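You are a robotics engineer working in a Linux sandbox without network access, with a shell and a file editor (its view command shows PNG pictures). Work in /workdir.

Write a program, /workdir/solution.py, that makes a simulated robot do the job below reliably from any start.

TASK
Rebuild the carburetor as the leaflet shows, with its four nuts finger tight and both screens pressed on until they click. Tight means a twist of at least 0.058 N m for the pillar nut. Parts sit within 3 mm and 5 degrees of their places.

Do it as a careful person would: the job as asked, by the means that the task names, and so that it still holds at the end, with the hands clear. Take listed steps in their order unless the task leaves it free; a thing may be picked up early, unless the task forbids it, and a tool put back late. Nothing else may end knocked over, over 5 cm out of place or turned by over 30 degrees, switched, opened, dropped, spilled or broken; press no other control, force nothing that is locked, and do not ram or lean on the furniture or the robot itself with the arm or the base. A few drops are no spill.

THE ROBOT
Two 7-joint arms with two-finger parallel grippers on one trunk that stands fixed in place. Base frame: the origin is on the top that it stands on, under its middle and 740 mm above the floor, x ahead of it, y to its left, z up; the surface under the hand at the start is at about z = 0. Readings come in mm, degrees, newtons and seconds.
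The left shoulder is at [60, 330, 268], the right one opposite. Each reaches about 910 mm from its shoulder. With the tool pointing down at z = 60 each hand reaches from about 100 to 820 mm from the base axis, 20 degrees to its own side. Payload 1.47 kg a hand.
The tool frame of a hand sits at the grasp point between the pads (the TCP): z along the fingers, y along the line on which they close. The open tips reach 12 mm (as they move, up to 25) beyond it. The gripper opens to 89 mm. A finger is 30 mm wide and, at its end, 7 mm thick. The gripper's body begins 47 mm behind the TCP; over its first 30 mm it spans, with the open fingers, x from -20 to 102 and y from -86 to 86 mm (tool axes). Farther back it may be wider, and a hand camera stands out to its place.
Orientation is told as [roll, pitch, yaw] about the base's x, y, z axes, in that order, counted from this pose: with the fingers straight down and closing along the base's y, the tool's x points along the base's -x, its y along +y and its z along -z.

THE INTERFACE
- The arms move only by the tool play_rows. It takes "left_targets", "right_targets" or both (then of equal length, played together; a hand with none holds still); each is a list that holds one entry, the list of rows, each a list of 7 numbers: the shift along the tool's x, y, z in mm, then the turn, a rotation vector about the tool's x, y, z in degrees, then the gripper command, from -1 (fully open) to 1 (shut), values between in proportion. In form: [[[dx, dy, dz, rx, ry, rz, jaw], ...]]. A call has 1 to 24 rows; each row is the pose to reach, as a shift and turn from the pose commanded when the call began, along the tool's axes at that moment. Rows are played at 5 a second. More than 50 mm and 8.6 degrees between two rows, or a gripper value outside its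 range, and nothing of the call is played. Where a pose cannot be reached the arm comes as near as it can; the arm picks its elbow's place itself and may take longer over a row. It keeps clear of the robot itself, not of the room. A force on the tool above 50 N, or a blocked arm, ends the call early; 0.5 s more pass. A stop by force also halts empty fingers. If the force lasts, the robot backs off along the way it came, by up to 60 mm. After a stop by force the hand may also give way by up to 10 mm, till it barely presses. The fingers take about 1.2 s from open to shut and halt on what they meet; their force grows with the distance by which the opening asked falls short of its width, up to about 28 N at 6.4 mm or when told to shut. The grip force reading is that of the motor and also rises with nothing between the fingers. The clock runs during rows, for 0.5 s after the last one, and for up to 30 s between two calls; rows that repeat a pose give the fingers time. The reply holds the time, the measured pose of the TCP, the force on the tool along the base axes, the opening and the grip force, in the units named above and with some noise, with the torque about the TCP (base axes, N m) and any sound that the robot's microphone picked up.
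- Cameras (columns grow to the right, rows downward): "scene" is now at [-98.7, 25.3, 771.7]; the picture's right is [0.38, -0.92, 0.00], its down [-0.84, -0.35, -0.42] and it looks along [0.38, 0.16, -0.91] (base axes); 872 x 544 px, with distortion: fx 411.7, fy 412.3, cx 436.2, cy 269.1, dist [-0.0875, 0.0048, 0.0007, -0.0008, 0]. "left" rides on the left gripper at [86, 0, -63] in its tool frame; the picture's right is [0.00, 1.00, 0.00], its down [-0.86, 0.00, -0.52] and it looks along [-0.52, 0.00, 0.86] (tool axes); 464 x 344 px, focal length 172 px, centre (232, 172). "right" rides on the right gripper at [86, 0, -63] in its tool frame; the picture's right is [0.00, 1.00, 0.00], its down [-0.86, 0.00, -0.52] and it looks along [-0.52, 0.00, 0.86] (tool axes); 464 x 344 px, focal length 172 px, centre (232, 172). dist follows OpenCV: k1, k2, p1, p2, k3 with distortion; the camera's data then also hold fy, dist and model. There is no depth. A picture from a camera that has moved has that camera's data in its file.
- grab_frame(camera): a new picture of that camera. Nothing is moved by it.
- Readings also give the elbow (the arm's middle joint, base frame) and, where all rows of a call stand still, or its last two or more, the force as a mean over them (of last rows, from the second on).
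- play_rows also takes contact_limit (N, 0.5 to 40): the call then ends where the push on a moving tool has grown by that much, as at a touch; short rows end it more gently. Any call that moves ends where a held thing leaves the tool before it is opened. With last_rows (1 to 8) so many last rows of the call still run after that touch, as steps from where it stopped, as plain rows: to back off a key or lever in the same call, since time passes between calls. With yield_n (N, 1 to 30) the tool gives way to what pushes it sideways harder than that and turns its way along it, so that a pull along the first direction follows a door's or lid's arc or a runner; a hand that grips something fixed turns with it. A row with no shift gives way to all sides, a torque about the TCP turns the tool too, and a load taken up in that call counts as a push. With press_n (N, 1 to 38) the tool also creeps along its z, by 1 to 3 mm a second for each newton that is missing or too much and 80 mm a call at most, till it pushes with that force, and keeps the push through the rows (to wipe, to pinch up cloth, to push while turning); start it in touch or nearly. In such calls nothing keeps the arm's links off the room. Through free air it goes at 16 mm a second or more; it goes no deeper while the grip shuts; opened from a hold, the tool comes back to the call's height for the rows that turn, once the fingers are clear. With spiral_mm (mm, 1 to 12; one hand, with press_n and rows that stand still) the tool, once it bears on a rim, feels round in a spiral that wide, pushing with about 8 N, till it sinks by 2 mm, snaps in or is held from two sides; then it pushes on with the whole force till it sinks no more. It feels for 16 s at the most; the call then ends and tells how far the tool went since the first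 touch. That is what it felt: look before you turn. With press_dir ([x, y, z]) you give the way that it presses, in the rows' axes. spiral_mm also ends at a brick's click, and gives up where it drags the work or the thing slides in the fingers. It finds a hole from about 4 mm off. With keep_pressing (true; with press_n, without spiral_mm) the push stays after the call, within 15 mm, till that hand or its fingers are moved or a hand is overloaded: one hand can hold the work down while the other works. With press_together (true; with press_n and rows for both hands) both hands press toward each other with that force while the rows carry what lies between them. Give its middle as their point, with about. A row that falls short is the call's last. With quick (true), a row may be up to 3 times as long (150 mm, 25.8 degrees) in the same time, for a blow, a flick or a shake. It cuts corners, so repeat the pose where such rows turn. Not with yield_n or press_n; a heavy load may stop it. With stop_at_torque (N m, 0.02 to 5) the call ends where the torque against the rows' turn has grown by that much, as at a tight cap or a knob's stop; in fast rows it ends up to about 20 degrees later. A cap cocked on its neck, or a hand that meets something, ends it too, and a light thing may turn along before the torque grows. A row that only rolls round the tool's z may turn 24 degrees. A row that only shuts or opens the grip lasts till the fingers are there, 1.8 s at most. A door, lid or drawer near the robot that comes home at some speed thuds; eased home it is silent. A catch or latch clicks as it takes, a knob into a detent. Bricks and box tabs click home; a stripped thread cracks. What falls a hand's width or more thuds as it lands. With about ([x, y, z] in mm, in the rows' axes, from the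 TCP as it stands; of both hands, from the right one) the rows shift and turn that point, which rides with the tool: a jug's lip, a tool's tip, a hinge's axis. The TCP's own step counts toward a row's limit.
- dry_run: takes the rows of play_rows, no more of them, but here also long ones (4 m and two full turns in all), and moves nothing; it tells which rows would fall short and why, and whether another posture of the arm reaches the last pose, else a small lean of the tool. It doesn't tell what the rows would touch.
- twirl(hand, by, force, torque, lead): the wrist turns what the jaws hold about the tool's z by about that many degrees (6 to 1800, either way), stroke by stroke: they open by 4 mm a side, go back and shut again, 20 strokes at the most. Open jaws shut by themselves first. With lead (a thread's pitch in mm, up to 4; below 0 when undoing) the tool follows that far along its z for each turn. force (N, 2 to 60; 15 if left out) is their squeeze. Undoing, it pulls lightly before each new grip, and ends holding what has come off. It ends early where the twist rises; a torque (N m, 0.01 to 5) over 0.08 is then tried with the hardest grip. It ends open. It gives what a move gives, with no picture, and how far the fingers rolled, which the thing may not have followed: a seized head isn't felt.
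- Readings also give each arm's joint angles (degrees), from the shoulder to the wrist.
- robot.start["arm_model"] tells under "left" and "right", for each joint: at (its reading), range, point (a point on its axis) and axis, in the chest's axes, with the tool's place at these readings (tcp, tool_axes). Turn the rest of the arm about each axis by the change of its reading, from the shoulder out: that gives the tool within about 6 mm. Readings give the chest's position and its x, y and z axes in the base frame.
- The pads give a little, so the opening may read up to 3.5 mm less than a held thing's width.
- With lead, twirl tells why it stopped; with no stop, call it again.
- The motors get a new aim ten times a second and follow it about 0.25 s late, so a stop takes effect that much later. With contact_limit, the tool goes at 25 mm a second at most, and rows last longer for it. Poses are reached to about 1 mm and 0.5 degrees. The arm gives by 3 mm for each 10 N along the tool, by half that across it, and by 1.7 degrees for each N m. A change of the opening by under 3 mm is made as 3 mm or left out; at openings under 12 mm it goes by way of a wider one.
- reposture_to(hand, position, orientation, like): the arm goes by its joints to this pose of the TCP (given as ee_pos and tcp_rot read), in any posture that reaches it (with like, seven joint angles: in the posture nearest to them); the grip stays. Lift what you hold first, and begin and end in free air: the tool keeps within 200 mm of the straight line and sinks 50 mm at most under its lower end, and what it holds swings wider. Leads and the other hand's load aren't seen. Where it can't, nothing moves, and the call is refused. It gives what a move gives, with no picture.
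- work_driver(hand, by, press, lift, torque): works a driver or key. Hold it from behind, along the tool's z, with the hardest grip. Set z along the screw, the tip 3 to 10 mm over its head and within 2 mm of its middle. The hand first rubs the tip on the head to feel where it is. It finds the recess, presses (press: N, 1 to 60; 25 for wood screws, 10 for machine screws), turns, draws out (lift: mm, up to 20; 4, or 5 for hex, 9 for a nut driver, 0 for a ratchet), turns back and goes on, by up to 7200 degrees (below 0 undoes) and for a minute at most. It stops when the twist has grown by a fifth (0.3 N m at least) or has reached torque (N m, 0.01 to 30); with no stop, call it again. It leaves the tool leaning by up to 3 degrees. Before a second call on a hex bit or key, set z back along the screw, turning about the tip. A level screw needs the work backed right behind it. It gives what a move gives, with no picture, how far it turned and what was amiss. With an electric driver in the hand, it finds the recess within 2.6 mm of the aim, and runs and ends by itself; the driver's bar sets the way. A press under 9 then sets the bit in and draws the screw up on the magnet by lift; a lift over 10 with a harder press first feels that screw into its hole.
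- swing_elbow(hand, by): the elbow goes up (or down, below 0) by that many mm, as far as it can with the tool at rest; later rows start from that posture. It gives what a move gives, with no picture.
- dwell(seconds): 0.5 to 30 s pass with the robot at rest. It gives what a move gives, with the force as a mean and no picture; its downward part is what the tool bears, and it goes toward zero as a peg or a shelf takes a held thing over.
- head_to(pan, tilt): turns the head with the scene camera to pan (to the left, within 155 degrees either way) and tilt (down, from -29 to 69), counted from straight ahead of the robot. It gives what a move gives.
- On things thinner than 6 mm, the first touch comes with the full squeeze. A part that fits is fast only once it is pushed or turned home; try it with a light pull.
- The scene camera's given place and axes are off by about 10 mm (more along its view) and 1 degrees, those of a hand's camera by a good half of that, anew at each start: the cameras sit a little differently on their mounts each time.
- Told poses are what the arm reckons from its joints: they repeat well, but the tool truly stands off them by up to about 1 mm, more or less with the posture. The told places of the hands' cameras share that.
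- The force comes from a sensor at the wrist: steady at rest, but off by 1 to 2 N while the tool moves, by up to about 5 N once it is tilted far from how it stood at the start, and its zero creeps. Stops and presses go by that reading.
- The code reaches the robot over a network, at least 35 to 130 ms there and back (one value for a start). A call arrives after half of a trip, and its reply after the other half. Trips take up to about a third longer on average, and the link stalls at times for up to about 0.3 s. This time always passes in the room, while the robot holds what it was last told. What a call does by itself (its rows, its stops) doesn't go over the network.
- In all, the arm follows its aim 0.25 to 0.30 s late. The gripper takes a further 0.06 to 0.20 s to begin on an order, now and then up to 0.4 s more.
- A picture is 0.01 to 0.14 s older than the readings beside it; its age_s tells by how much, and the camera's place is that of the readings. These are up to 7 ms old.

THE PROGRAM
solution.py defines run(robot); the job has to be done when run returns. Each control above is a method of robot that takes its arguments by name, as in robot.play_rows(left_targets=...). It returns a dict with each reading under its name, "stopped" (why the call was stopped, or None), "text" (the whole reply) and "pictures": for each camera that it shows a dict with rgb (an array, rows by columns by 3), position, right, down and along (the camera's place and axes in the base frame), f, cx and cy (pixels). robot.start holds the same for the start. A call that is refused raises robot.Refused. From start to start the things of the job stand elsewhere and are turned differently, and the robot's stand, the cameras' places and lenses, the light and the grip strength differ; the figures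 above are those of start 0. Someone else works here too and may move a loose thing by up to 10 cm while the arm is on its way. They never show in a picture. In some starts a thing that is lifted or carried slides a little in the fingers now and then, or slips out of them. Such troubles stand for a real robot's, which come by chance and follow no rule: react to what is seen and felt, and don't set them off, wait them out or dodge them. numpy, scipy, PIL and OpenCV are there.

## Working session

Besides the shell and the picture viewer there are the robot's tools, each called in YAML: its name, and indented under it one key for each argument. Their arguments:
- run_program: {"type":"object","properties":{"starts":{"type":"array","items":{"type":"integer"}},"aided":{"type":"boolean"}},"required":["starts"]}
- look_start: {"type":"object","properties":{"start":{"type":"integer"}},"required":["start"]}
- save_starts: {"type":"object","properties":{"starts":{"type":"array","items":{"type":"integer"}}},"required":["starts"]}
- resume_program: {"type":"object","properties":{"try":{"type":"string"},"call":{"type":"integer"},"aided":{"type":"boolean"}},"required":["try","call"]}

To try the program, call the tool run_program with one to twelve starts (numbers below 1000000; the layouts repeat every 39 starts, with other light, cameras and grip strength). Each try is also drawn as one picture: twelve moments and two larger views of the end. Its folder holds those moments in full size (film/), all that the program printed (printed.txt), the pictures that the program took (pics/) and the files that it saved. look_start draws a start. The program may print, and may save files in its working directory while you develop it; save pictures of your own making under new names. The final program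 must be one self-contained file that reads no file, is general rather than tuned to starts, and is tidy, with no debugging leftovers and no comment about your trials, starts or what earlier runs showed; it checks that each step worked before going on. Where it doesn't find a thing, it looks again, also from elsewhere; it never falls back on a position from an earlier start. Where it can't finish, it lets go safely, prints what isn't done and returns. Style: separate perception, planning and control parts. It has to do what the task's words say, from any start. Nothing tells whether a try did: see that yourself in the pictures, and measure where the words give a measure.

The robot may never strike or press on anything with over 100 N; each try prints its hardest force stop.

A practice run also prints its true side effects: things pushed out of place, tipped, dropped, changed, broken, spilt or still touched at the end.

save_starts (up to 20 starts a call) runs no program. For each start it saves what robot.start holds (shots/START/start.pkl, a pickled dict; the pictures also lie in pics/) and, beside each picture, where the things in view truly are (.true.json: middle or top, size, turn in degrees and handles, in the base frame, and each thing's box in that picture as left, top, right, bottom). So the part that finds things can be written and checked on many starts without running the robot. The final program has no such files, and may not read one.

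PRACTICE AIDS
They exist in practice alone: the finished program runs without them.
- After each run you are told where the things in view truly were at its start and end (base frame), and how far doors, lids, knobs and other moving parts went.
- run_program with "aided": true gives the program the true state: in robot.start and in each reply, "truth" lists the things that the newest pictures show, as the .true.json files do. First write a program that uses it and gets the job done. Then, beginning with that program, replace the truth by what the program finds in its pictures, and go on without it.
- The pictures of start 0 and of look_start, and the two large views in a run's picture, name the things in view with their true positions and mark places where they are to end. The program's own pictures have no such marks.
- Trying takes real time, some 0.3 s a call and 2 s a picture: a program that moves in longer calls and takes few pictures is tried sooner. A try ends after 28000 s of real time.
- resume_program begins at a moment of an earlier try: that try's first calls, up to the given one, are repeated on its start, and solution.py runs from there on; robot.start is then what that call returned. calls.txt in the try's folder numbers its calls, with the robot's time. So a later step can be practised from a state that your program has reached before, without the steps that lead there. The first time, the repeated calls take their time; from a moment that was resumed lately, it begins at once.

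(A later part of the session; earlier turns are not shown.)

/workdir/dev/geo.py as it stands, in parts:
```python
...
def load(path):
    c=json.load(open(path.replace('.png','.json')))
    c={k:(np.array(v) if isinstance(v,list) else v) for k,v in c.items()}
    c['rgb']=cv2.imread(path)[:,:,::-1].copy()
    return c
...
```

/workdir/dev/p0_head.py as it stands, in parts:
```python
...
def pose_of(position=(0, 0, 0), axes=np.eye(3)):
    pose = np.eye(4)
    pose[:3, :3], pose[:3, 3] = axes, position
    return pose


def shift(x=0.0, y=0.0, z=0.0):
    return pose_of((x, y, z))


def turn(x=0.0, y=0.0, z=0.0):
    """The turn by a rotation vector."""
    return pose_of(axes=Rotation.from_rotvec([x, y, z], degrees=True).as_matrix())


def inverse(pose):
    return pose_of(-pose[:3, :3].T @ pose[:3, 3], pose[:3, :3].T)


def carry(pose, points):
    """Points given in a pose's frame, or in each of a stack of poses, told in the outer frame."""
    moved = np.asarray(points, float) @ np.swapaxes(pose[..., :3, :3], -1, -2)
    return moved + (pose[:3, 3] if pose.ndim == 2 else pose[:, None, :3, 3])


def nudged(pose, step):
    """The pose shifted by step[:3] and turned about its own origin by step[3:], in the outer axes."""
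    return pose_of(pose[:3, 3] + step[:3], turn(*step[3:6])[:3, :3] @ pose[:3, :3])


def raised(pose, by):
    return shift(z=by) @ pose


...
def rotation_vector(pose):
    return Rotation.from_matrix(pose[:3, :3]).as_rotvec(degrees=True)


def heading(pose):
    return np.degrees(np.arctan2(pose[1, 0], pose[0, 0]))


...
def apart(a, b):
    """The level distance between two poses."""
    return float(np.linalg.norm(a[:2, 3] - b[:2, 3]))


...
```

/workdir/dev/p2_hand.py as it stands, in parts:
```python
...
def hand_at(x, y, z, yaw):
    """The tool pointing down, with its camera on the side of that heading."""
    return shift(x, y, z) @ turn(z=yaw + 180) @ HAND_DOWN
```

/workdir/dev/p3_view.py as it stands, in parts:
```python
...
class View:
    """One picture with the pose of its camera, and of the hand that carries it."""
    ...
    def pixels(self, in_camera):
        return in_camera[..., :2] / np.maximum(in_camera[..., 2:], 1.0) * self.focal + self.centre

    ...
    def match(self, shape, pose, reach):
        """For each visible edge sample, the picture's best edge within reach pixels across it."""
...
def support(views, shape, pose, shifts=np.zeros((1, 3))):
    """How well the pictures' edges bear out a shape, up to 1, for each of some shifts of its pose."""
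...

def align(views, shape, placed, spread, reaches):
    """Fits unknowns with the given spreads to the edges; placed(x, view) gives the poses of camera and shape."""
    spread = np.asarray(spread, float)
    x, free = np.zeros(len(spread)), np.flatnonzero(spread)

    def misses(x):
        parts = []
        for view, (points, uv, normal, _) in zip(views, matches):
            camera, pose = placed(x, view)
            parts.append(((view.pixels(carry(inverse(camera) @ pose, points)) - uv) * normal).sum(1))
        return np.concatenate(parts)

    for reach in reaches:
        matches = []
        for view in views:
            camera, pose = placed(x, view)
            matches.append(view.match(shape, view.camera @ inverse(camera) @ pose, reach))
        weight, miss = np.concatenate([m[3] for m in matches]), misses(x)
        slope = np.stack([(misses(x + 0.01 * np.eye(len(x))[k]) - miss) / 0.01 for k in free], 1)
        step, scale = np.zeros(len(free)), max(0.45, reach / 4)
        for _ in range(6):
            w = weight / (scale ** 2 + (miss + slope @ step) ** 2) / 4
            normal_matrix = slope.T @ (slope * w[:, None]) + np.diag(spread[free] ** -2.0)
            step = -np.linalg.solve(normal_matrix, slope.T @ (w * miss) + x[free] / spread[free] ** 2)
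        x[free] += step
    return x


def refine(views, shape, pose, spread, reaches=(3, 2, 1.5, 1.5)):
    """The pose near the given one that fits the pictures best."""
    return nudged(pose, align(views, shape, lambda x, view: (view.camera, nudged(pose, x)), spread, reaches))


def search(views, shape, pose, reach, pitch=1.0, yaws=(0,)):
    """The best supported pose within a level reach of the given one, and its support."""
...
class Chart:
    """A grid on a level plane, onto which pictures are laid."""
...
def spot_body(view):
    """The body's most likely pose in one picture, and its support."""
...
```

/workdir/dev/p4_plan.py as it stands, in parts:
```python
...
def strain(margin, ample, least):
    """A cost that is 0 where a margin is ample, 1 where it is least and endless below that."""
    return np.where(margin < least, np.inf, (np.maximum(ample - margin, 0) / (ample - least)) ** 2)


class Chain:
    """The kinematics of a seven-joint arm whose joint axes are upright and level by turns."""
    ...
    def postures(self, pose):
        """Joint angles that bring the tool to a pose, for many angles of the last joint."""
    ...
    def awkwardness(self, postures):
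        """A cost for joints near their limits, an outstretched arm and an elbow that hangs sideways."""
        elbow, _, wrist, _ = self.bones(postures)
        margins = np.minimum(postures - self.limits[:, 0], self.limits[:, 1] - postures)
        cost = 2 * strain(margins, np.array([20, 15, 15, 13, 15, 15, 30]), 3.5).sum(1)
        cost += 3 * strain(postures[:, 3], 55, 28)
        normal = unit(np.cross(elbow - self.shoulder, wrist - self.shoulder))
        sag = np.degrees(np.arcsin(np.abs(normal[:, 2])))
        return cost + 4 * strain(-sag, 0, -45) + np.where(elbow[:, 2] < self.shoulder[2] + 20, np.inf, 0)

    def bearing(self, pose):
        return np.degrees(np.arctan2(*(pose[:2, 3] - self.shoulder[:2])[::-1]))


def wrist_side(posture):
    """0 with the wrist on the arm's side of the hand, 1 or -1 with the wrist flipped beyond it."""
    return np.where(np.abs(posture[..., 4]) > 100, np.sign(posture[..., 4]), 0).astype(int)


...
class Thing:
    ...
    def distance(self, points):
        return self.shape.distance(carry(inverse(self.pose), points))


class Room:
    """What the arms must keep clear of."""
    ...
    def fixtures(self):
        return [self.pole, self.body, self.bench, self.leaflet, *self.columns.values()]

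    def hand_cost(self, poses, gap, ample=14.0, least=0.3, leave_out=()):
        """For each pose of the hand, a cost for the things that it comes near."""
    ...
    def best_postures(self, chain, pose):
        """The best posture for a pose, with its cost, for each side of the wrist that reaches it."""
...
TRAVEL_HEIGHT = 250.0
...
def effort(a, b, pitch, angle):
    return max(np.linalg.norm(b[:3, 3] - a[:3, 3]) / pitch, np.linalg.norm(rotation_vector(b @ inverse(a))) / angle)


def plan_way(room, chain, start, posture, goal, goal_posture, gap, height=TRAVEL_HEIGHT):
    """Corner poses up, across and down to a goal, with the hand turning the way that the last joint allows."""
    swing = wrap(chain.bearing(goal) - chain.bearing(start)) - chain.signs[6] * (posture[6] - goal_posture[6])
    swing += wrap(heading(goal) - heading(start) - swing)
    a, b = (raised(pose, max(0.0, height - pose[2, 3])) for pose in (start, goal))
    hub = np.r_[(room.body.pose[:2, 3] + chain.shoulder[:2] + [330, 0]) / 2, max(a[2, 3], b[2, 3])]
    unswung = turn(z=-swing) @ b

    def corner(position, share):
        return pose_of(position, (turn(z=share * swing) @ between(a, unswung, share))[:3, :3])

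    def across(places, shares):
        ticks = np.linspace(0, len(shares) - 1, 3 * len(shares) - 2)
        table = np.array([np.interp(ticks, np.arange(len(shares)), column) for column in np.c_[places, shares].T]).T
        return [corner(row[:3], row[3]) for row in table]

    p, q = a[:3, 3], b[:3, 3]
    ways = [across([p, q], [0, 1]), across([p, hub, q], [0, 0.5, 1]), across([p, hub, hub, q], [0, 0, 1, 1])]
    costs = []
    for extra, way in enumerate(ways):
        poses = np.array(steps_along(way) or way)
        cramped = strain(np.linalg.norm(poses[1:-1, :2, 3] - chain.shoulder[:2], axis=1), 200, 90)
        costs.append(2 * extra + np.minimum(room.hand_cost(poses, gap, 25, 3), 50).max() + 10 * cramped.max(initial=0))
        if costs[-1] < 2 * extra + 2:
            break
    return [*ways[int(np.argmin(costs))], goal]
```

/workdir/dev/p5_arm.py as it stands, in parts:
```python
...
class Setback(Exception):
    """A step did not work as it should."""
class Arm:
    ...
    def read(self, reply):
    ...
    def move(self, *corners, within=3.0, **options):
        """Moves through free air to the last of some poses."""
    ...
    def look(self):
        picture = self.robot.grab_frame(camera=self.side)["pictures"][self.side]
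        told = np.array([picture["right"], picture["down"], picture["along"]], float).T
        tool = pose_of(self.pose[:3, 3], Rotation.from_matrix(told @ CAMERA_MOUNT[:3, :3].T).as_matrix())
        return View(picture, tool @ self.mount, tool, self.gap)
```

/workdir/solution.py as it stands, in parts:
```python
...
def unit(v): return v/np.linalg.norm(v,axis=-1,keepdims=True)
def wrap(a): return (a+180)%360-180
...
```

```bash
cd /workdir/dev
python3 - <<'E'
s=open('p4_plan.py').read()
s=s.replace('''        return cost + 4 * strain(-sag, 0, -45) + np.where(elbow[:, 2] < self.shoulder[2] + 20, np.inf, 0)
''','''        elbow_under = (wrist_side(postures) != 0) & (postures[:, 5] > 0) | (elbow[:, 2] < self.shoulder[2] + 20)
        return np.where(elbow_under, np.inf, cost + 4 * strain(-sag, 0, -45))
''')
s+='''LOOKING_GAP = 30.0


def viewpoint(room, chain, pose):
    """The plain posture in which the hand can look from a pose, or None."""
    posture, cost = room.best_postures(chain, pose).get(0, (None, np.inf))
    return posture if cost < 2 and room.hand_cost(pose[None], LOOKING_GAP, 40, 16)[0] < np.inf else None


def plan_calibration(room, chain):
    """Poses, with their postures, that show the body to a hand's camera from well apart."""
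    middle, stops = room.body.pose @ shift(20), []
    for swing, along, aside, height in ((-120, -30, 0, 72), (-60, -10, 50, 95), (0, -40, -50, 80),
                                        (60, 10, -20, 110), (120, -35, 45, 75)):
        pose = hand_at(*middle[:2, 3], DECK + height, chain.bearing(middle) + swing) @ shift(along, aside)
        for outward in (0, 20, -20, 40, -40):
            moved = nudged(pose, np.r_[outward * unit(middle[:2, 3] - chain.shoulder[:2]), 0, 0, 0, 0])
            posture = viewpoint(room, chain, moved)
            if posture is not None:
                stops.append((moved, posture))
                break
    return stops


def plan_survey(room, chains, view, cells, need, height=185.0, most=28):
    """For each arm, poses and postures that together show the cells with the needed pixels a square mm."""
    low, high = cells.min(0) - 60, cells.max(0) + 61
    places = [(x, y) for x in np.arange(low[0], high[0], 60) for y in np.arange(low[1], high[1], 60)]
    poses = [hand_at(x, y, height, yaw) for x, y in places for yaw in range(0, 360, 45)]
    walls = [room.body, room.pole, *room.columns.values()]
    hidden, gains = {}, np.zeros((len(poses), len(cells)), np.float32)
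    for pose, gain in zip(poses, gains):
        camera = pose @ CAMERA_MOUNT
        points, way = carry(inverse(camera), cells), unit(camera[:3, 3] - cells)
        uv = view.pixels(points)
        seen = np.flatnonzero(((uv > 25) & (uv < view.size - 25)).all(1) & (way[:, 2] > 0.66))
        rays = (cells[seen] + way[seen] * np.array([15, 40, 70, 100, 130, 170])[:, None, None]).reshape(-1, 3)
        seen = seen[np.min([wall.distance(rays) for wall in walls], axis=0).reshape(6, -1).min(0) > 3]
        gain[seen] = np.minimum(view.focal[0] ** 2 * (camera[2, 3] - cells[seen, 2]) / points[seen, 2] ** 3, 0.6)
    need, tours, worth = np.full(len(cells), need, np.float32), {chain: [] for chain in chains}, None
    while sum(map(len, tours.values())) < most:
        if worth is None:
            worth = np.minimum(gains, need).sum(1)
        k = worth.argmax()
        if worth[k] < max(0.3, 0.004 * len(cells)):
            break
        for chain in sorted(chains, key=lambda c: abs(np.linalg.norm(poses[k][:2, 3] - c.shoulder[:2]) - 350)):
            posture = viewpoint(room, chain, poses[k])
            if posture is not None and abs(posture[6]) < 140:
                tours[chain].append((poses[k], posture))
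                need, worth = np.maximum(need - gains[k], 0), None
                break
        gains[k] = 0
        if worth is not None:
            worth[k] = 0
    return tours


def in_short_order(stops, pose, posture):
    """The stops in an order that wastes little travel."""
    def length(order):
        way = [(pose, posture), *order]
        return sum(max(apart(a, b) / ROW_SHIFT, abs(p[6] - q[6]) / ROW_TURN) for (a, p), (b, q) in zip(way, way[1:]))

    while True:
        turned = [stops[:i] + stops[i:j][::-1] + stops[j:] for j in range(len(stops) + 1) for i in range(j - 1)]
        best = min(turned, key=length, default=stops)
        if length(best) > length(stops) - 0.1:
            return stops
        stops = best


'''
s=s.replace("    hidden, gains = {}, np.zeros","    gains = np.zeros")
open('p4_plan.py','w').write(s)

s=open('p3_view.py').read()
s=s.replace('''def align(views, shape, placed, spread, reaches):
    """Fits unknowns with the given spreads to the edges; placed(x, view) gives the poses of camera and shape."""''','''def align(views, shape, placed, spread, reaches, found=None):
    """Fits unknowns with the given spreads to the edges; placed(x, view) gives the poses of camera and shape.

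    found may tell for each view where the shape shows in it to begin with.
    """''')
s=s.replace('''        matches = []
        for view in views:
            camera, pose = placed(x, view)
            matches.append(view.match(shape, view.camera @ inverse(camera) @ pose, reach))
''','''        found = found or [view.camera @ inverse(placed(x, view)[0]) @ placed(x, view)[1] for view in views]
        matches, found = [view.match(shape, pose, reach) for view, pose in zip(views, found)], None
''')
s=s.replace('''        step, scale = np.zeros(len(free)), max(0.45, reach / 4)
        for _ in range(6):
''','''        step = np.zeros(len(free))
        for _ in range(6 * bool(len(miss))):
            scale = max(0.45, reach / 4, np.median(np.abs(miss + slope @ step)))
''')
s+='''def calibrate(views, body):
    """The place of a hand's camera in the tool frame, the body's pose, and how well the two fit the views."""
    def placed(x, view):
        return view.tool @ mount(x), nudged(body, [x[6], x[7], 0, 0, 0, x[8]])

    def mount(x):
        return shift(*x[:3]) @ CAMERA_MOUNT @ turn(*x[3:6])

    found = []
    for view in views:
        starts = [search([view], BODY, raised(body, up), 27, 1.5, (-2, 0, 2)) for up in (-10, 0, 10)]
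        found.append(refine([view], BODY, max(starts, key=lambda start: start[1])[0], (4, 4, 8, 1, 1, 2), (4, 3, 2)))
    x = align(views, BODY, placed, (8, 8, 8, 1, 1, 1, 15, 15, 3), (2, 3, 2, 1.5, 1.5), found)
    for view in views:
        view.camera = view.tool @ mount(x)
    body = placed(x, views[0])[1]
    return mount(x), body, support(views, BODY, body)[0]


'''
open('p3_view.py','w').write(s)
E
cat > p6_job.py <<'E'
class Fitter:
    """Does the job with the two arms."""

    def __init__(self, robot):
        self.robot = robot
        self.arms = [Arm(robot, side) for side in ("left", "right")]
        self.room = Room([arm.chain for arm in self.arms], self.find_body())
        self.hands, self.views, self.working = [], [], None

    def find_body(self):
        """The body's rough pose, from the first pictures or else from others of the head."""
        def spot(picture):
            axes = np.array([picture["right"], picture["down"], picture["along"]], float).T
            return spot_body(View(picture, pose_of(picture["position"], axes)))

        spots = [spot(picture) for picture in self.robot.start["pictures"].values()]
        for pan in (0, 35, -35, 70):
            if max(score for _, score in spots) > 0.75:
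                break
            self.robot.head_to(pan=pan, tilt=60)
            spots.append(spot(self.robot.grab_frame(camera="scene")["pictures"]["scene"]))
        pose, score = max(spots, key=lambda spot: spot[1])
        if score < 0.55:
            raise Setback("the carburetor's body is nowhere to be seen")
        return shift(*pose[:2, 3], DECK) @ turn(z=heading(pose))

    def travel(self, arm, goal, posture, height=TRAVEL_HEIGHT, **options):
        """Takes a hand to a goal, with the other one out of the way."""
        if self.working is not arm:
            self.park(*[other for other in self.arms if other is not arm])
            self.working = arm
        way = plan_way(self.room, arm.chain, arm.pose, arm.posture, goal, posture, arm.gap, height)
        arm.move(*way, **options)

    def park(self, arm):
        """Swings an arm out to its own side."""
        x, y = arm.chain.shoulder[:2]
        bearing = 65 * np.sign(y)
        spot = carry(turn(z=bearing), (340, 0, 320)) + [x, y, 0]
        pose = hand_at(*spot, bearing + np.clip(wrap(heading(arm.pose) - arm.chain.bearing(arm.pose)), -130, 130))
        posture = self.room.best_postures(arm.chain, pose)[0][0]
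        arm.move(*plan_way(self.room, arm.chain, arm.pose, arm.posture, pose, posture, arm.gap, 320), within=30)

    def look_from(self, arm, stops):
        views = []
        for pose, posture in in_short_order(stops, arm.pose, arm.posture):
            self.travel(arm, pose, posture, pose[2, 3], within=15, gap=LOOKING_GAP)
            views.append(arm.look())
        return views

    def survey(self):
        stops = {arm: plan_calibration(self.room, arm.chain) for arm in self.arms}
        self.hands = [arm for arm in self.arms if len(stops[arm]) >= 4]
        cells = carry(self.room.body.pose, Chart((-270, -395), (330, 425), 25).points(25 - DECK).reshape(-1, 3))
        cells = cells[(cells[:, 0] > -10) & (np.min([t.distance(cells) for t in self.room.fixtures() if t is not self.room.leaflet], axis=0) > 18)]
        local = carry(inverse(self.room.body.pose), cells)
        cells = cells[(local[:, 0] < 235) | (np.abs(local[:, 1] + 35) > 170)]
        sample_view = View(self.robot.start["pictures"]["left"], np.eye(4))
        tours = plan_survey(self.room, [arm.chain for arm in self.hands], sample_view, cells, 1.3)
        for arm in self.hands:
            views = self.look_from(arm, stops[arm])
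            arm.mount, self.room.body.pose, fit = calibrate(views, self.room.body.pose)
            note("calibrated", arm.side, len(views), fit, self.room.body.pose[:2, 3], heading(self.room.body.pose), len(tours[arm.chain]))
            self.views += views + self.look_from(arm, tours[arm.chain])


def run(robot):
    fitter = Fitter(robot)
    fitter.survey()
E
cat > hooks.py <<'E'


# ---- development hooks (not part of the final program) ----
import pickle as _pickle, time as _time, traceback as _traceback
np.set_printoptions(precision=2, suppress=True, linewidth=170)
LOG = {"views": [], "calls": 0, "t": 0.0}


def note(*a):
    print(f"[{LOG['calls']} {LOG['t']:.0f}s]", *[np.round(x, 2) if isinstance(x, (float, np.floating)) else x for x in a], flush=True)


class _Spy:
    def __init__(self, robot):
        self._r, self.start, self.Refused = robot, robot.start, robot.Refused

    def __getattr__(self, name):
        def call(**k):
            LOG["calls"] += 1
            try:
                r = getattr(self._r, name)(**k)
            except self.Refused as e:
                LOG["calls"] -= 1
                note("REFUSED", name, str(e)[:200])
                raise
            LOG["t"] = r.get("t", LOG["t"])
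            if name == "grab_frame":
                LOG["picture"] = r["pictures"][k["camera"]]
            LOG["reply"] = r
            return r
        return call


_look = Arm.look


def _logged_look(self):
    v = _look(self)
    p = dict(LOG["picture"])
    p["rgb"] = cv2.imencode(".png", p["rgb"])[1]
    LOG["views"].append(dict(call=LOG["calls"], side=self.side, tool=v.tool, pose=self.pose, gap=self.gap, picture=p, posture=self.posture, mount=self.mount))
    return v


Arm.look = _logged_look
_init = Fitter.__init__


def _logged_init(self, robot):
    LOG["fitter"] = self
    _init(self, robot)


Fitter.__init__ = _logged_init
_run = run


def run(robot):
    t0 = _time.time()
    try:
        _run(_Spy(robot))
    except Exception:
        print(_traceback.format_exc()[-1500:])
    finally:
        f = LOG.get("fitter")
        out = dict(views=LOG["views"], start={k: v for k, v in robot.start.items() if k != "pictures"})
        if f is not None and hasattr(f, "room"):
            out.update(body=f.room.body.pose, mounts={a.side: a.mount for a in f.arms})
        _pickle.dump(out, open("log.pkl", "wb"))
        note("real", _time.time() - t0, "cpu", _time.process_time(), "wall", _time.strftime("%H:%M:%S"))
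E
cat > build.sh <<'E'
#!/bin/bash
# build.sh dev [extra.py] | final
cd /workdir/dev
if [ "$1" = final ]; then cat p[0-9]_*.py | python3 strip_notes.py > ../solution.py; else cat p[0-9]_*.py $2 hooks.py > ../solution.py; fi
python3 -m py_compile ../solution.py && wc -l ../solution.py; rm -rf ../__pycache__
E
chmod +x build.sh; ./build.sh dev
cat > fake.py <<'E'
# a stand-in robot with perfect motion and blank pictures, for checking plans offline
class Fake:
    class Refused(Exception): pass
    def __init__(s,n):
        s.start=pickle.load(open(f'/workdir/shots/{n}/start.pkl','rb')); s.r=dict(s.start); s.t=0
        s.C={h:Chain(s.start['arm_model'][h],np.array(s.start['chest position'])) for h in ('left','right')}
    def pose(s,h): return pose_of(s.r[h+'_ee_pos'],Rotation.from_euler('xyz',s.r[h+'_tcp_rot'],degrees=True).as_matrix())@HAND_DOWN
    def put(s,h,P,like=None):
        s.r[h+'_ee_pos']=P[:3,3]; s.r[h+'_tcp_rot']=Rotation.from_matrix((P@HAND_DOWN)[:3,:3]).as_euler('xyz',degrees=True)
        Q=s.C[h].postures(P); q=np.array(s.r[h+'_joint angles'] if like is None else like)
        if not len(Q): print('  unreachable',h,P[:3,3]); return
        k=np.linalg.norm(Q-q,axis=1).argmin()
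        if like is None and np.abs(Q[k]-q).max()>45: print('  jump',h,P[:3,3].round(),q.round(),Q[k].round())
        s.r[h+'_joint angles']=Q[k]
    def play_rows(s,**k):
        h='left' if 'left_targets' in k else 'right'; rows=k[h+'_targets'][0]; P0=s.pose(h); last=P0; assert len(rows)<=24
        for r in rows:
            P=P0@shift(*r[:3])@turn(*r[3:6]); assert effort(last,P,50,8.6)<=1,(effort(last,P,50,8.6),len(rows)); last=P; s.put(h,P)
        s.r[h+'_finger_gap']=44.4*(1-r[6]); s.t+=.2*len(rows)+.6; s.r['t']=s.t; return dict(s.r)
    def grab_frame(s,camera):
        p=dict(s.start['pictures'][camera]); c=s.pose(camera)@CAMERA_MOUNT
        p.update(position=c[:3,3],right=c[:3,0],down=c[:3,1],along=c[:3,2]); return {'pictures':{camera:p}}
E
cat > /tmp/a.py <<'E'
exec(open('dv.py').read()); exec(open('fake.py').read())
import time
def note(*a): print(*a)
calibrate=lambda v,b:(CAMERA_MOUNT,b,1)
for n in (0,6,9,11,16):
    t=time.time(); r=Fake(n); f=Fitter(r); f.survey(); print(n,'sim',r.t,'cpu',time.time()-t)
E
python3 - < /tmp/a.py
```

```text
1035 ../solution.py
calibrated left 5 1 [251.63  66.84] -0.061216296943618 11
  jump right [277.  89. 228.] [ 69.   2.  -6. 115.   0.  63. -96.] [131.   1. -69. 116.   1.  63. -90.]
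calibrated right 5 1 [251.63  66.84] -0.061216296943618 8
  jump right [302. -22. 185.] [ -65. -111.   52.  129.   83.  132.  171.] [  2.  30.  68. 106. 149. -66.  84.]
  jump right [189. 149. 185.] [ 68.  39.  13.  69. 171. -72. 171.] [ 77.   7.  -3. 115.   0.  57. -12.]
  jump right [259.  79. 185.] [ 37.   0.  28. 124.  -0.  56.  66.] [-26.  -3.  89. 124.   4.  56.  69.]
  jump right [394. -56. 185.] [-68. -90.  65. 122.  76. 111. 171.] [ -4.  39.  66.  95. 143. -71.  81.]
  jump right [ 479. -149.  185.] [  9.  31.  22.  84. 168. -67. 171.] [ 65.   0. -42. 124.   0.  56. -12.]
  jump right [ 294. -149.  185.] [ -67. -112.   50.  144.   70.  131.  171.] [  11.  -36.   25.  153.   17.   61. -129.]
0 sim 118.99999999999999 cpu 4.457935333251953
calibrated left 5 1 [256.4  272.06] -0.447826455038074 15
  jump left [445. 573. 185.] [-12.  -4. -21. 128.  -2.  55. -54.] [ 52.  -1. -84. 124.  -1.  56. -48.]
  jump left [360.   3. 185.] [ -11.   -5.   58.  127.    5.   56. -168.] [  64.   -2.  -16.  127.   -1.   55. -171.]
  jump left [369.   7. 185.] [  64.   -2.  -16.  127.   -1.   55. -171.] [ 128.   -9.  -80.  126.  -11.   56. -171.]
  jump left [422.  28. 185.] [ 148.  -74.  -74.  116.  -69.   97. -171.] [  77.   48.  -67.   83. -135.  -78.  -78.]
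  jump left [465. 114. 185.] [  42.   32.  -21.   83. -168.  -68. -171.] [101.   2. -73. 124.   3.  56.   9.]
  jump left [380. 326. 185.] [  99.  -99.  -57.  141.  -69.  117. -171.] [  76.   19.  -88.  122. -158.  -59.  -84.]
  jump left [208. 594. 185.] [  13.   11.  -76.  121. -168.  -57. -159.] [-153.   -8.   87.  125. -170.  -56. -162.]
  jump left [191. 592. 185.] [-136.   -6.   69.  126. -174.  -56. -171.] [-98. -39.  32. 153.  22.  63.  -9.]
  jump left [236. 547. 185.] [  47. -109.  -51.  147.  -67.  127. -171.] [-104.   -7.   49.  129. -174.  -55.  -72.]
  jump left [253. 534. 185.] [-102.   -7.   51.  129. -173.  -55. -168.] [-70. -39.  22. 156.  15.  62.  -0.]
  jump left [297. 534. 185.] [  58. -104.  -55.  143.  -69.  122. -171.] [  38.   15.  -89.  123. -162.  -58.  -81.]
  jump left [287. 529. 185.] [  39.    6.  -84.  123. -173.  -56. -156.] [-131.   -5.   86.  125. -174.  -56. -162.]
  jump left [275. 526. 185.] [-124.   -6.   77.  126. -172.  -56. -171.] [-78. -40.  33. 154.  23.  63.  -9.]
  jump left [ 78. 477. 185.] [   4. -115.  -38.  164.  -44.  127. -171.] [-100.  -32.   10.  153. -174.  -59.  -84.]
  jump left [ 82. 488. 185.] [ -97.  -30.    9.  151. -175.  -58. -168.] [-89. -74.   6. 171.   5.  83.   9.]
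  jump left [128. 534. 185.] [  19. -112.  -46.  157.  -56.  127. -171.] [ -89.  -17.   14.  142. -175.  -55.  -75.]
  jump left [173. 191. 320.] [  35.  -30.   13.  129. -174.  -81. -171.] [ 27. -63.  12. 145.  10.  97.  -9.]
  unreachable right [302.85 322.41 214.09]
calibrated right 5 1 [256.4  272.06] -0.447826455038074 6
  jump right [419.  -2. 185.] [148. -44. -90. 114. -47.  73. 168.] [104.  13. -65. 117.  14.  58. 132.]
  jump right [367.  15. 185.] [129.  24. -89. 121.  28.  62. 171.] [-49. -34.  87. 121.  38.  67. 171.]
  jump right [342.  23. 185.] [-58. -83.  69. 118.  73. 105. 171.] [ 11.  44.  68.  90. 138. -75.  81.]
  jump right [241.  58. 185.] [ 53.  24.  16.  94. 173. -64. 171.] [ 54.  -5.  10. 130.   1.  55.  -9.]
  jump right [142. 108. 185.] [-28. -84.  68. 120.  74. 106. 171.] [ 39.  42.  67.  92. 140. -73.  81.]
  jump right [231. 114. 185.] [ 63.  33.  11.  79. 173. -69. 171.] [ 84.   4. -15. 120.   1.  56.  -9.]
  jump right [471. 114. 185.] [ 97.  65. -88.  83.  65.  92. 171.] [  69.   31.  -28.   85.   15.   67. -159.]
6 sim 185.39999999999995 cpu 4.940417051315308
calibrated left 5 1 [255.73 -26.87] -0.2083428488866357 8
  unreachable left [ 489.3  -183.07  289.16]
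  unreachable left [ 485.74 -172.85  320.  ]
calibrated right 5 1 [255.73 -26.87] -0.2083428488866357 11
  jump right [ 363. -287.  185.] [ -87. -100.   56.  145.   67.  118.  171.] [-75.   9.  89. 124. 170. -56.  72.]
  jump right [ 416. -243.  185.] [ -6.  13.  24. 109. 174. -59. 171.] [ -9. -18.  22. 141.   8.  56. -15.]
  jump right [ 274. -243.  185.] [ -75. -114.   47.  153.   60.  130.  171.] [ 48. -15. -21. 139. 173. -55.  78.]
  jump right [ 282. -215.  185.] [ 56. -12. -24. 136. 174. -55. 168.] [ 38. -45. -10. 161.  -8.  64.  -6.]
  jump right [ -17. -237.  185.] [  46. -115.   30.  169.   33.  124.  171.] [146. -39.  -9. 158. 174. -62.  87.]
  jump right [181. -39. 185.] [168. -17. -89. 123. 159. -59. 171.] [  2.   6.  69. 122. 174. -56. 162.]
  jump right [179. -31. 185.] [  3.   7.  70. 121. 172. -57. 171.] [ 28. -33.  37. 149.  22.  61. -30.]
  jump right [135. 100. 185.] [-28. -89.  65. 122.  76. 111. 171.] [ 39.  39.  65.  94. 143. -71.  81.]
  jump right [129. 132. 185.] [ 72.  32.  15.  82. 172. -68. 171.] [ 85.   2.  -4. 122.   0.  56.  -9.]
  jump right [129. 169. 185.] [153.  48. -89. 110.  50.  76. 171.] [ 77.  40.  10.  67. 174. -73.  36.]
  jump right [232. 160. 185.] [ 68.  45.   8.  60. 174. -76. 171.] [ 68.  12.   2. 110.  -1.  59.  -6.]
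  jump right [466. 121. 185.] [ 95.  52. -73.  83.  50.  81. 171.] [-84. -68.  89.  81.  69.  94. 171.]
  jump right [472. 120. 185.] [-84. -68.  89.  81.  69.  94. 171.] [   5.   47.   64.   82.  -43.   77. -126.]
9 sim 146.6 cpu 4.511698246002197
calibrated left 5 1 [304.38 421.08] 0.035555061388242895 19
  jump left [514. 387. 185.] [ 14.   2. -26. 123.   1.  56. -12.] [ 68.   2. -76. 124.   2.  56.  -9.]
11 sim 69.79999999999998 cpu 4.197310209274292
  jump right [384.  18. 357.] [  44.    3.    5.   92.   -0.   85. -132.] [ 120.   -1.  -72.   96.   -1.   84. -129.]
calibrated left 5 1 [307.09 327.42] -0.08054532163191704 16
calibrated right 4 1 [307.09 327.42] -0.08054532163191704 3
  jump right [138. 172. 185.] [150.  39. -83. 110.  42.  71. 171.] [-30. -51.  90. 109.  52.  78. 171.]
  jump right [143. 172. 185.] [-32. -66.  81. 107.  65.  91. 171.] [ 51.  57.  68.  69. 129. -85.  69.]
  jump right [157. 157. 185.] [ 68.  40.  21.  70. 166. -73. 171.] [ 59.   8.  21. 115.  -3.  57.  -9.]
  jump right [157. 123. 185.] [160.  19. -87. 122.  22.  59. 171.] [-19. -27.  89. 121.  31.  63. 171.]
  jump right [157. 117. 185.] [-32. -85.  68. 117.  75. 107. 171.] [ 40.  43.  63.  88. 141. -74.  78.]
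16 sim 100.39999999999998 cpu 4.322442054748535
```

```bash
cd /workdir/dev
sed -i 's/chain.signs\[6\] \* (posture\[6\] - goal_posture\[6\])/chain.signs[6] * (goal_posture[6] - posture[6])/' p4_plan.py
sed -i 's/places = \[(x, y) for x in np.arange(low\[0\], high\[0\], 60)/places = [(x, y) for x in np.arange(max(low[0], 140), high[0], 60)/' p4_plan.py
sed -i 's/np.abs(Q\[k\]-q).max()>45/np.abs(Q[k]-q)[3:].max()>35/' fake.py
cat > /tmp/a.py <<'E'
exec(open('dv.py').read()); exec(open('fake.py').read())
import time
def note(*a): print(*a)
calibrate=lambda v,b:(CAMERA_MOUNT,b,1)
for n in (0,6,9,11,16,12,15):
    t=time.time(); r=Fake(n); f=Fitter(r); f.survey(); print(n,'sim',r.t,'cpu',time.time()-t)
E
python3 - < /tmp/a.py
```

```text
calibrated left 5 1 [251.63  66.84] -0.061216296943618 12
calibrated right 5 1 [251.63  66.84] -0.061216296943618 9
  jump right [153. 132. 185.] [175. -36. -86. 121. -39.  68.  33.] [148.   9. -72. 121.  10.  57.  -9.]
0 sim 103.39999999999996 cpu 4.073255777359009
calibrated left 5 1 [256.4  272.06] -0.447826455038074 19
  jump left [440. 575. 185.] [-103.   28.   80.  114.  -31.   64.   36.] [-115.   -4.   81.  125.    4.   56.    9.]
  unreachable right [302.85 322.41 214.09]
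  jump right [299. 318. 228.] [  57.   61.   40.   36.  -34.   90. -111.] [  71.   61.   -5.   24.    4.   95. -117.]
calibrated right 5 1 [256.4  272.06] -0.447826455038074 4
6 sim 109.0 cpu 4.234654426574707
calibrated left 5 1 [255.73 -26.87] -0.2083428488866357 10
  unreachable left [ 500.   -183.07  289.53]
  unreachable left [ 496.15 -172.4   320.  ]
calibrated right 5 1 [255.73 -26.87] -0.2083428488866357 11
9 sim 98.99999999999996 cpu 3.9527242183685303
calibrated left 5 1 [304.38 421.08] 0.035555061388242895 21
  jump left [542. 751. 185.] [ 93. -69. -89.  80. -69.  95.  -6.] [ 107.  -95.  -53.   69. -111.  122.  -12.]
11 sim 76.39999999999999 cpu 4.068811655044556
calibrated left 5 1 [307.09 327.42] -0.08054532163191704 18
calibrated right 4 1 [307.09 327.42] -0.08054532163191704 3
16 sim 92.2 cpu 4.065428972244263
calibrated left 5 1 [301.45 228.42] 0.1661308226479516 12
  jump left [560. 313. 185.] [110. -48. -90. 111. -50.  76. 171.] [ 57.  15. -59. 114.  15.  59. 126.]
calibrated right 5 1 [301.45 228.42] 0.1661308226479516 9
  jump right [147. 128. 185.] [174. -32. -87. 121. -35.  65. -66.] [ 147.    6.  -69.  122.    6.   56. -102.]
12 sim 99.19999999999996 cpu 3.9937078952789307
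calibrated left 5 1 [310.61 416.14] -0.026019536948202405 21
  jump left [547. 748. 185.] [-172.  -71.   87.   78.   72.   97.  -72.] [-66.  43.  39.  72. -27.  75. -27.]
15 sim 78.79999999999998 cpu 4.17449426651001
```

```bash
cd /workdir/dev
python3 - <<'E'
s=open('p4_plan.py').read()
s=s.replace('''    def bearing(self, pose):''','''    def drawn_in(self, pose):
        """The pose of a hand that points down, drawn toward the shoulder if it lies out of reach."""
        stretch = 0.96 * (np.linalg.norm(self.upper) + np.linalg.norm(self.fore))
        reach = abs(self.hand[0]) + np.sqrt(stretch ** 2 - (pose[2, 3] + self.hand[2] - self.shoulder[2]) ** 2)
        out = pose[:2, 3] - self.shoulder[:2]
        return shift(*unit(out) * min(0.0, reach - np.linalg.norm(out))) @ pose

    def bearing(self, pose):''')
s=s.replace("a, b = (raised(pose, max(0.0, height - pose[2, 3])) for pose in (start, goal))","a, b = (chain.drawn_in(raised(pose, max(0.0, height - pose[2, 3]))) for pose in (start, goal))")
open('p4_plan.py','w').write(s)
E
./build.sh dev
```

```text
1042 ../solution.py
```

run_program:
  starts: [0,6,9,11]

```text
start 0: the program ran to its end; ended at 95 s after 53 calls; force stops 0; side effects: none; picture: runs/008_start0/film.png
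truly, at the start (base frame, mm): choke tube middle [87.0, 16.0, 13.0], turned 43.0 degrees; choke tube middle [426.0, 14.0, 13.0], turned 94.0 degrees; booster venturi middle [97.0, -218.0, 12.0], turned -141.0 degrees; booster venturi middle [138.0, 116.0, 12.0], turned -144.0 degrees; emulsion tube middle [391.0, -120.0, 28.0], turned -79.0 degrees; emulsion tube middle [400.0, -165.0, 28.0], turned -70.0 degrees; idle jet middle [348.0, -47.0, 14.0], turned 28.0 degrees; idle jet middle [283.0, -221.0, 14.0], turned -119.0 degrees; fuel float middle [168.0, -233.0, 17.0], turned 99.0 degrees; pump spring middle [127.0, -155.0, 10.0], turned -80.0 degrees; pump plunger middle [132.0, -102.0, 18.0], turned 76.0 degrees; carburetor cover middle [267.0, 281.0, 17.0], turned 10.0 degrees; air trumpet middle [240.0, 405.0, 18.0], turned -90.0 degrees; air trumpet middle [434.0, 477.0, 18.0], turned -162.0 degrees; pillar nut middle [173.0, 478.0, 25.0], turned -115.0 degrees; pillar nut middle [391.0, 195.0, 25.0], turned -154.0 degrees
truly, at the end (base frame, mm): choke tube middle [87.0, 16.0, 13.0], turned 43.0 degrees; choke tube middle [426.0, 14.0, 13.0], turned 94.0 degrees; booster venturi middle [97.0, -218.0, 12.0], turned -141.0 degrees; booster venturi middle [138.0, 116.0, 12.0], turned -144.0 degrees; emulsion tube middle [391.0, -120.0, 28.0], turned -79.0 degrees; emulsion tube middle [400.0, -165.0, 28.0], turned -70.0 degrees; idle jet middle [348.0, -47.0, 14.0], turned 28.0 degrees; idle jet middle [283.0, -221.0, 14.0], turned -119.0 degrees; fuel float middle [168.0, -233.0, 17.0], turned 99.0 degrees; pump spring middle [127.0, -155.0, 10.0], turned -80.0 degrees; pump plunger middle [132.0, -102.0, 18.0], turned 76.0 degrees; carburetor cover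 middle [267.0, 281.0, 17.0], turned 10.0 degrees; air trumpet middle [434.0, 477.0, 18.0], turned -162.0 degrees; pillar nut middle [391.0, 195.0, 25.0], turned -154.0 degrees; gauze screen middle [413.0, 102.0, 12.0], turned 168.0 degrees; gauze screen middle [256.0, -128.0, 12.0], turned -169.0 degrees
[11 24s] calibrated left 5 0.92 [255.36  74.61] 0.01 12
[46 82s] calibrated right 5 0.95 [254.69  75.08] 0.02 9
Traceback (most recent call last):
  File "solution.py", line 1033, in run
    _run(_Spy(robot))
    ~~~~^^^^^^^^^^^^^
  File "solution.py", line 972, in run
    fitter.survey()
    ~~~~~~~~~~~~~^^
  File "solution.py", line 967, in survey
    self.views += views + self.look_from(arm, tours[arm.chain])
                          ~~~~~~~~~~~~~~^^^^^^^^^^^^^^^^^^^^^^^
  File "solution.py", line 950, in look_from
    self.travel(arm, pose, posture, pose[2, 3], within=15, gap=LOOKING_GAP)
    ~~~~~~~~~~~^^^^^^^^^^^^^^^^^^^^^^^^^^^^^^^^^^^^^^^^^^^^^^^^^^^^^^^^^^^^
  File "solution.py", line 936, in travel
    arm.move(*way, **options)
    ~~~~~~~~^^^^^^^^^^^^^^^^^
  File "solution.py", line 883, in move
    raise Setback(f"the {self.side} arm fell short of its aim")
<run_path>.Setback: the right arm fell short of its aim

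[53 95s] real 143.82 cpu 6.49 wall 00:48:44

start 6: the program ran to its end; ended at 118 s after 69 calls; force stops 0; side effects: none; picture: runs/008_start6/film.png
truly, at the start (base frame, mm): choke tube middle [126.0, -65.0, 13.0], turned -170.0 degrees; choke tube middle [410.0, -44.0, 13.0], turned 171.0 degrees; booster venturi middle [403.0, 271.0, 12.0], turned -144.0 degrees; booster venturi middle [228.0, 121.0, 12.0], turned -178.0 degrees; emulsion tube middle [410.0, 186.0, 28.0], turned -86.0 degrees; emulsion tube middle [413.0, 140.0, 28.0], turned -77.0 degrees; idle jet middle [464.0, 286.0, 14.0], turned 136.0 degrees; idle jet middle [218.0, 71.0, 14.0], turned 120.0 degrees; fuel float middle [71.0, 156.0, 17.0], turned -144.0 degrees; pump spring middle [261.0, -38.0, 10.0], turned -167.0 degrees; pump plunger middle [294.0, 122.0, 18.0], turned -4.0 degrees; carburetor cover middle [125.0, 476.0, 17.0], turned 90.0 degrees; air trumpet middle [274.0, 529.0, 18.0], turned -100.0 degrees; air trumpet middle [366.0, 656.0, 18.0], turned -110.0 degrees; pillar nut middle [327.0, 393.0, 25.0], turned 153.0 degrees; pillar nut middle [66.0, 578.0, 25.0], turned 49.0 degrees
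truly, at the end (base frame, mm): choke tube middle [126.0, -65.0, 13.0], turned -170.0 degrees; choke tube middle [410.0, -44.0, 13.0], turned 171.0 degrees; booster venturi middle [403.0, 271.0, 12.0], turned -144.0 degrees; booster venturi middle [228.0, 121.0, 12.0], turned -178.0 degrees; emulsion tube middle [410.0, 186.0, 28.0], turned -86.0 degrees; emulsion tube middle [413.0, 140.0, 28.0], turned -77.0 degrees; idle jet middle [464.0, 286.0, 14.0], turned 136.0 degrees; idle jet middle [218.0, 71.0, 14.0], turned 120.0 degrees; fuel float middle [71.0, 156.0, 17.0], turned -144.0 degrees; pump spring middle [261.0, -38.0, 10.0], turned -167.0 degrees; pump plunger middle [294.0, 122.0, 18.0], turned -4.0 degrees; carburetor cover middle [125.0, 476.0, 17.0], turned 90.0 degrees; air trumpet middle [274.0, 529.0, 18.0], turned -100.0 degrees; air trumpet middle [366.0, 656.0, 18.0], turned -110.0 degrees; pillar nut middle [327.0, 393.0, 25.0], turned 153.0 degrees; pillar nut middle [189.0, 655.0, 25.0], turned -139.0 degrees
[11 23s] calibrated left 5 0.95 [254.94 274.34] 0.05 19
[61 102s] calibrated right 5 0.95 [255.47 274.99] -0.01 4
[69 117s] real 175.26 cpu 6.84 wall 00:49:16

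start 9: the program ran to its end; ended at 107 s after 65 calls; force stops 0; side effects: none; picture: runs/008_start9/film.png
truly, at the start (base frame, mm): choke tube middle [117.0, -70.0, 13.0], turned -140.0 degrees; choke tube middle [247.0, -375.0, 13.0], turned 21.0 degrees; booster venturi middle [197.0, -227.0, 12.0], turned 138.0 degrees; booster venturi middle [407.0, -76.0, 12.0], turned -121.0 degrees; emulsion tube middle [452.0, -155.0, 28.0], turned -94.0 degrees; emulsion tube middle [449.0, -201.0, 28.0], turned -85.0 degrees; idle jet middle [183.0, -343.0, 14.0], turned 122.0 degrees; idle jet middle [216.0, -311.0, 14.0], turned -53.0 degrees; fuel float middle [279.0, -175.0, 17.0], turned -124.0 degrees; pump spring middle [160.0, -150.0, 10.0], turned -127.0 degrees; pump plunger middle [173.0, -98.0, 18.0], turned -18.0 degrees; carburetor cover middle [260.0, 172.0, 17.0], turned -90.0 degrees; air trumpet middle [193.0, 314.0, 18.0], turned -174.0 degrees; air trumpet middle [290.0, 380.0, 18.0], turned -11.0 degrees; pillar nut middle [540.0, 273.0, 25.0], turned 42.0 degrees; pillar nut middle [134.0, 127.0, 25.0], turned -154.0 degrees
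truly, at the end (base frame, mm): choke tube middle [117.0, -70.0, 13.0], turned -140.0 degrees; choke tube middle [247.0, -375.0, 13.0], turned 21.0 degrees; booster venturi middle [197.0, -227.0, 12.0], turned 138.0 degrees; booster venturi middle [407.0, -76.0, 12.0], turned -121.0 degrees; emulsion tube middle [452.0, -155.0, 28.0], turned -94.0 degrees; emulsion tube middle [449.0, -201.0, 28.0], turned -85.0 degrees; idle jet middle [183.0, -343.0, 14.0], turned 122.0 degrees; idle jet middle [216.0, -311.0, 14.0], turned -53.0 degrees; fuel float middle [279.0, -175.0, 17.0], turned -124.0 degrees; pump spring middle [160.0, -150.0, 10.0], turned -127.0 degrees; pump plunger middle [173.0, -98.0, 18.0], turned -18.0 degrees; carburetor cover middle [260.0, 172.0, 17.0], turned -90.0 degrees; air trumpet middle [193.0, 314.0, 18.0], turned -174.0 degrees; air trumpet middle [290.0, 380.0, 18.0], turned -11.0 degrees; pillar nut middle [540.0, 273.0, 25.0], turned 42.0 degrees; pillar nut middle [134.0, 127.0, 25.0], turned -154.0 degrees
[11 22s] calibrated left 5 0.95 [254.49 -24.21] 0.1 10
[43 74s] calibrated right 5 0.94 [254.52 -24.88] -0.08 11
[65 107s] real 158.05 cpu 6.69 wall 00:48:58

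start 11: the program ran to its end; ended at 84 s after 54 calls; force stops 0; side effects: none; picture: runs/008_start11/film.png
truly, at the start (base frame, mm): choke tube middle [178.0, 507.0, 13.0], turned 32.0 degrees; choke tube middle [558.0, 163.0, 13.0], turned 72.0 degrees; booster venturi middle [410.0, 64.0, 12.0], turned 121.0 degrees; booster venturi middle [163.0, 296.0, 12.0], turned -43.0 degrees; emulsion tube middle [473.0, 255.0, 28.0], turned -89.0 degrees; emulsion tube middle [474.0, 209.0, 28.0], turned -80.0 degrees; idle jet middle [514.0, 352.0, 14.0], turned -156.0 degrees; idle jet middle [448.0, 355.0, 14.0], turned -23.0 degrees; fuel float middle [115.0, 189.0, 17.0], turned -44.0 degrees; pump spring middle [307.0, 184.0, 10.0], turned -155.0 degrees; pump plunger middle [391.0, 275.0, 18.0], turned -156.0 degrees; carburetor cover middle [179.0, 648.0, 17.0], turned -81.0 degrees; air trumpet middle [335.0, 701.0, 18.0], turned -116.0 degrees; air trumpet middle [468.0, 774.0, 18.0], turned 38.0 degrees; pillar nut middle [579.0, 714.0, 25.0], turned 85.0 degrees; pillar nut middle [363.0, 616.0, 25.0], turned -164.0 degrees
truly, at the end (base frame, mm): choke tube middle [178.0, 507.0, 13.0], turned 32.0 degrees; choke tube middle [558.0, 163.0, 13.0], turned 72.0 degrees; booster venturi middle [410.0, 64.0, 12.0], turned 121.0 degrees; booster venturi middle [163.0, 296.0, 12.0], turned -43.0 degrees; emulsion tube middle [473.0, 255.0, 28.0], turned -89.0 degrees; emulsion tube middle [474.0, 209.0, 28.0], turned -80.0 degrees; idle jet middle [514.0, 352.0, 14.0], turned -156.0 degrees; idle jet middle [448.0, 355.0, 14.0], turned -23.0 degrees; fuel float middle [115.0, 189.0, 17.0], turned -44.0 degrees; pump spring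 middle [307.0, 184.0, 10.0], turned -155.0 degrees; pump plunger middle [391.0, 275.0, 18.0], turned -156.0 degrees; carburetor cover middle [179.0, 648.0, 17.0], turned -81.0 degrees; air trumpet middle [335.0, 701.0, 18.0], turned -116.0 degrees; air trumpet middle [468.0, 774.0, 18.0], turned 38.0 degrees; pillar nut middle [579.0, 714.0, 25.0], turned 85.0 degrees; pillar nut middle [363.0, 616.0, 25.0], turned -164.0 degrees
truly, parts that move: light switch rocker turns from -7 (shut) to 7 (open) degrees: 7 at the start, 7 to 7 on the way, 7 at the end
[11 22s] calibrated left 5 0.95 [304.53 425.03] 0.12 21
[54 84s] real 127.13 cpu 5.67 wall 00:48:27
```

```bash
cd /workdir/dev; cat >> dv.py <<'E'
def load(run):
    L=pickle.load(open(glob.glob(f'/workdir/runs/{run}/log.pkl')[-1],'rb')); V=[]
    for e in L['views']:
        p=dict(e['picture']); p['rgb']=cv2.imdecode(p['rgb'],1)
        m=L['mounts'][e['side']] if 'mounts' in L else e['mount']
        v=View(p,e['tool']@m,e['tool'],e['gap']); v.rgb=p['rgb']; v.e=e; v.side=e['side']; v.call=e['call']; V.append(v)
    return L,V
def truth(s):
    T={}
    for c in ('scene','left','right'):
        for t in json.load(open(f'/workdir/shots/{s}/pics/000_{c}.true.json'))['things']: T[(t['name'],tuple(t['centre']))]=t
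    return list(T.values())
E
cat > /tmp/a.py <<'E'
exec(open('dv.py').read())
for r in ('008_start0','008_start11'):
  L,V=load(r)
  for v in V: print(v.call,v.side,v.tool[:3,3].round(),round(heading(v.tool)),v.e['posture'].round(), np.linalg.norm(rotation_vector(v.e['pose']@inverse(v.tool))).round(2))
E
python3 - < /tmp/a.py; tail -3 ../runs/008_start0/calls.txt
```

```text
3 left [301.  18. 192.] 69 [-20. -31.  65. 134.  31.  64.  96.] 0.16
5 left [278.  89. 228.] 9 [  3. -38.  38. 143.  24.  70.  35.] 0.26
7 left [285. 129. 198.] -51 [ 15. -35.  24. 151.  16.  63. -23.] 0.19
9 left [228.  94. 213.] -111 [ 34. -38.  18. 151.  12.  66. -68.] 0.1
11 left [302.  71. 190.] -171 [  42.  -20.    5.  143.    2.   57. -126.] 0.05
13 left [319. 332. 185.] -135 [  15.  -43.  -14.  159.  -11.   63. -126.] 0.06
15 left [380. 331. 185.] -90 [  8. -27.  -7. 150.  -4.  57. -87.] 0.12
17 left [502. -88. 185.] -180 [  33.   30.   13.   85.   -7.   66. -132.] 0.09
19 left [140. -86. 185.] 180 [  48.   -7.   31.  131.    4.   55. -105.] 0.07
21 left [140.  91. 186.] -135 [ 43. -49.  26. 159.  21.  68. -82.] 0.09
23 left [ 200. -149.  185.] -90 [ 24.  13.  53. 114. -12.  59.  -8.] 0.05
25 left [501. 391. 185.] 45 [-26.  -2.  18. 127.   1.  55.  36.] 0.17
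27 left [140. 451. 186.] 135 [-56. -79.  -0. 172.  -0.  86.  79.] 0.13
29 left [200. 392. 185.] 90 [-31. -76.   6. 172.   6.  84.  60.] 0.13
31 left [260. 391. 185.] 90 [-29. -57.  11. 166.  10.  71.  64.] 0.2
33 left [380. 331. 184.] 90 [-28. -30.  26. 149.  14.  59.  78.] 0.16
35 left [500. 332. 186.] 135 [-40.  -4.  39. 127.   3.  55. 133.] 0.13
38 right [305. 113. 194.] -178 [  29.   11.   34.  112.   -7.   60. -116.] 0.12
40 right [250.  64. 227.] 122 [ 28.  -8.  34. 124.   5.  62. -62.] 0.15
42 right [209.  55. 199.] 62 [ 26. -12.  41. 131.   9.  58.   0.] 0.19
44 right [264.  16. 212.] 2 [ 15. -16.  41. 132.  12.  61.  47.] 0.21
46 right [256.  93. 190.] -58 [  8.   3.  58. 121.  -4.  57. 126.] 0.1
48 right [ 320. -209.  185.] -90 [ -1. -38.  24. 155.  17.  62. 100.] 0.13
50 right [ 380. -208.  185.] -90 [ -7. -24.  26. 145.  12.  58. 101.] 0.12
3 left [380. 432. 193.] 139 [-40. -25.  21. 146.  10.  59. 113.] 0.15
5 left [306. 435. 228.] 79 [-27. -42.   3. 152.   2.  70.  54.] 0.11
7 left [270. 456. 197.] 19 [-16. -48. -13. 159. -11.  68.  -2.] 0.1
9 left [285. 390. 214.] -41 [  5. -53. -17. 158. -14.  74. -42.] 0.13
11 left [330. 451. 190.] -101 [  20.  -43.  -39.  152.  -28.   66. -100.] 0.15
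13 left [321. 146. 184.] -90 [ 40. -27.  -4. 150.  -2.  57. -53.] 0.11
15 left [381. 147. 185.] -90 [ 38. -17.  -8. 141.  -3.  55. -58.] 0.13
17 left [140.  86. 184.] 180 [  72.  -42.    0.  160.   -0.   63. -108.] 0.18
19 left [140. 146. 185.] -180 [  70.  -59.   -2.  167.   -2.   72. -111.] 0.14
21 left [200. 206. 185.] 180 [  59.  -66.  -15.  168.  -14.   77. -124.] 0.06
24 left [139. 626. 183.] 0 [-24. -43. -46. 150. -32.  66. -47.] 0.12
26 left [440. 565. 186.] 0 [  3.  -2. -35. 126.  -1.  55. -31.] 0.15
28 left [499. 626. 184.] 0 [ -2.  16. -35. 107.  10.  60. -41.] 0.18
30 left [560. 806. 185.] 0 [-32.  56. -30.  45.  24.  84. -52.] 0.16
32 left [200. 746. 185.] 90 [ -3.  -8. -66. 128.  -8.  56.  25.] 0.07
34 left [260. 686. 185.] 90 [ -4. -15. -54. 133. -15.  56.  41.] 0.18
36 left [440. 746. 185.] 90 [ -8.  27. -48.  98.  22.  64.  28.] 0.1
38 left [379. 686. 185.] 90 [  5.   7. -54. 119.   7.  57.  37.] 0.13
40 left [260. 506. 185.] 90 [ -6. -47. -32. 157. -25.  67.  71.] 0.14
42 left [500. 266. 185.] 0 [ 39.  -2. -30. 127.  -1.  55.   9.] 0.17
44 left [559. -35. 185.] 0 [ 51.  32. -20.  81.  11.  68.  30.] 0.11
46 left [500. 207. 185.] 45 [ 48.   0. -32. 124.   0.  56.  60.] 0.1
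48 left [560. 506. 186.] 135 [ 26.  21. -52. 106.  18.  62. 103.] 0.13
50 left [320. 206. 184.] 90 [ 51. -38. -23. 155. -16.  61. 130.] 0.15
52 left [141. 506. 186.] 180 [-14. -79. -39. 164. -38.  92. 156.] 0.12
54 left [141. 626. 185.] 180 [ -3. -64. -58. 148. -50.  83. 149.] 0.14
51 91.1 s play_rows
52 94.5 s play_rows
53 95.3 s play_rows
```

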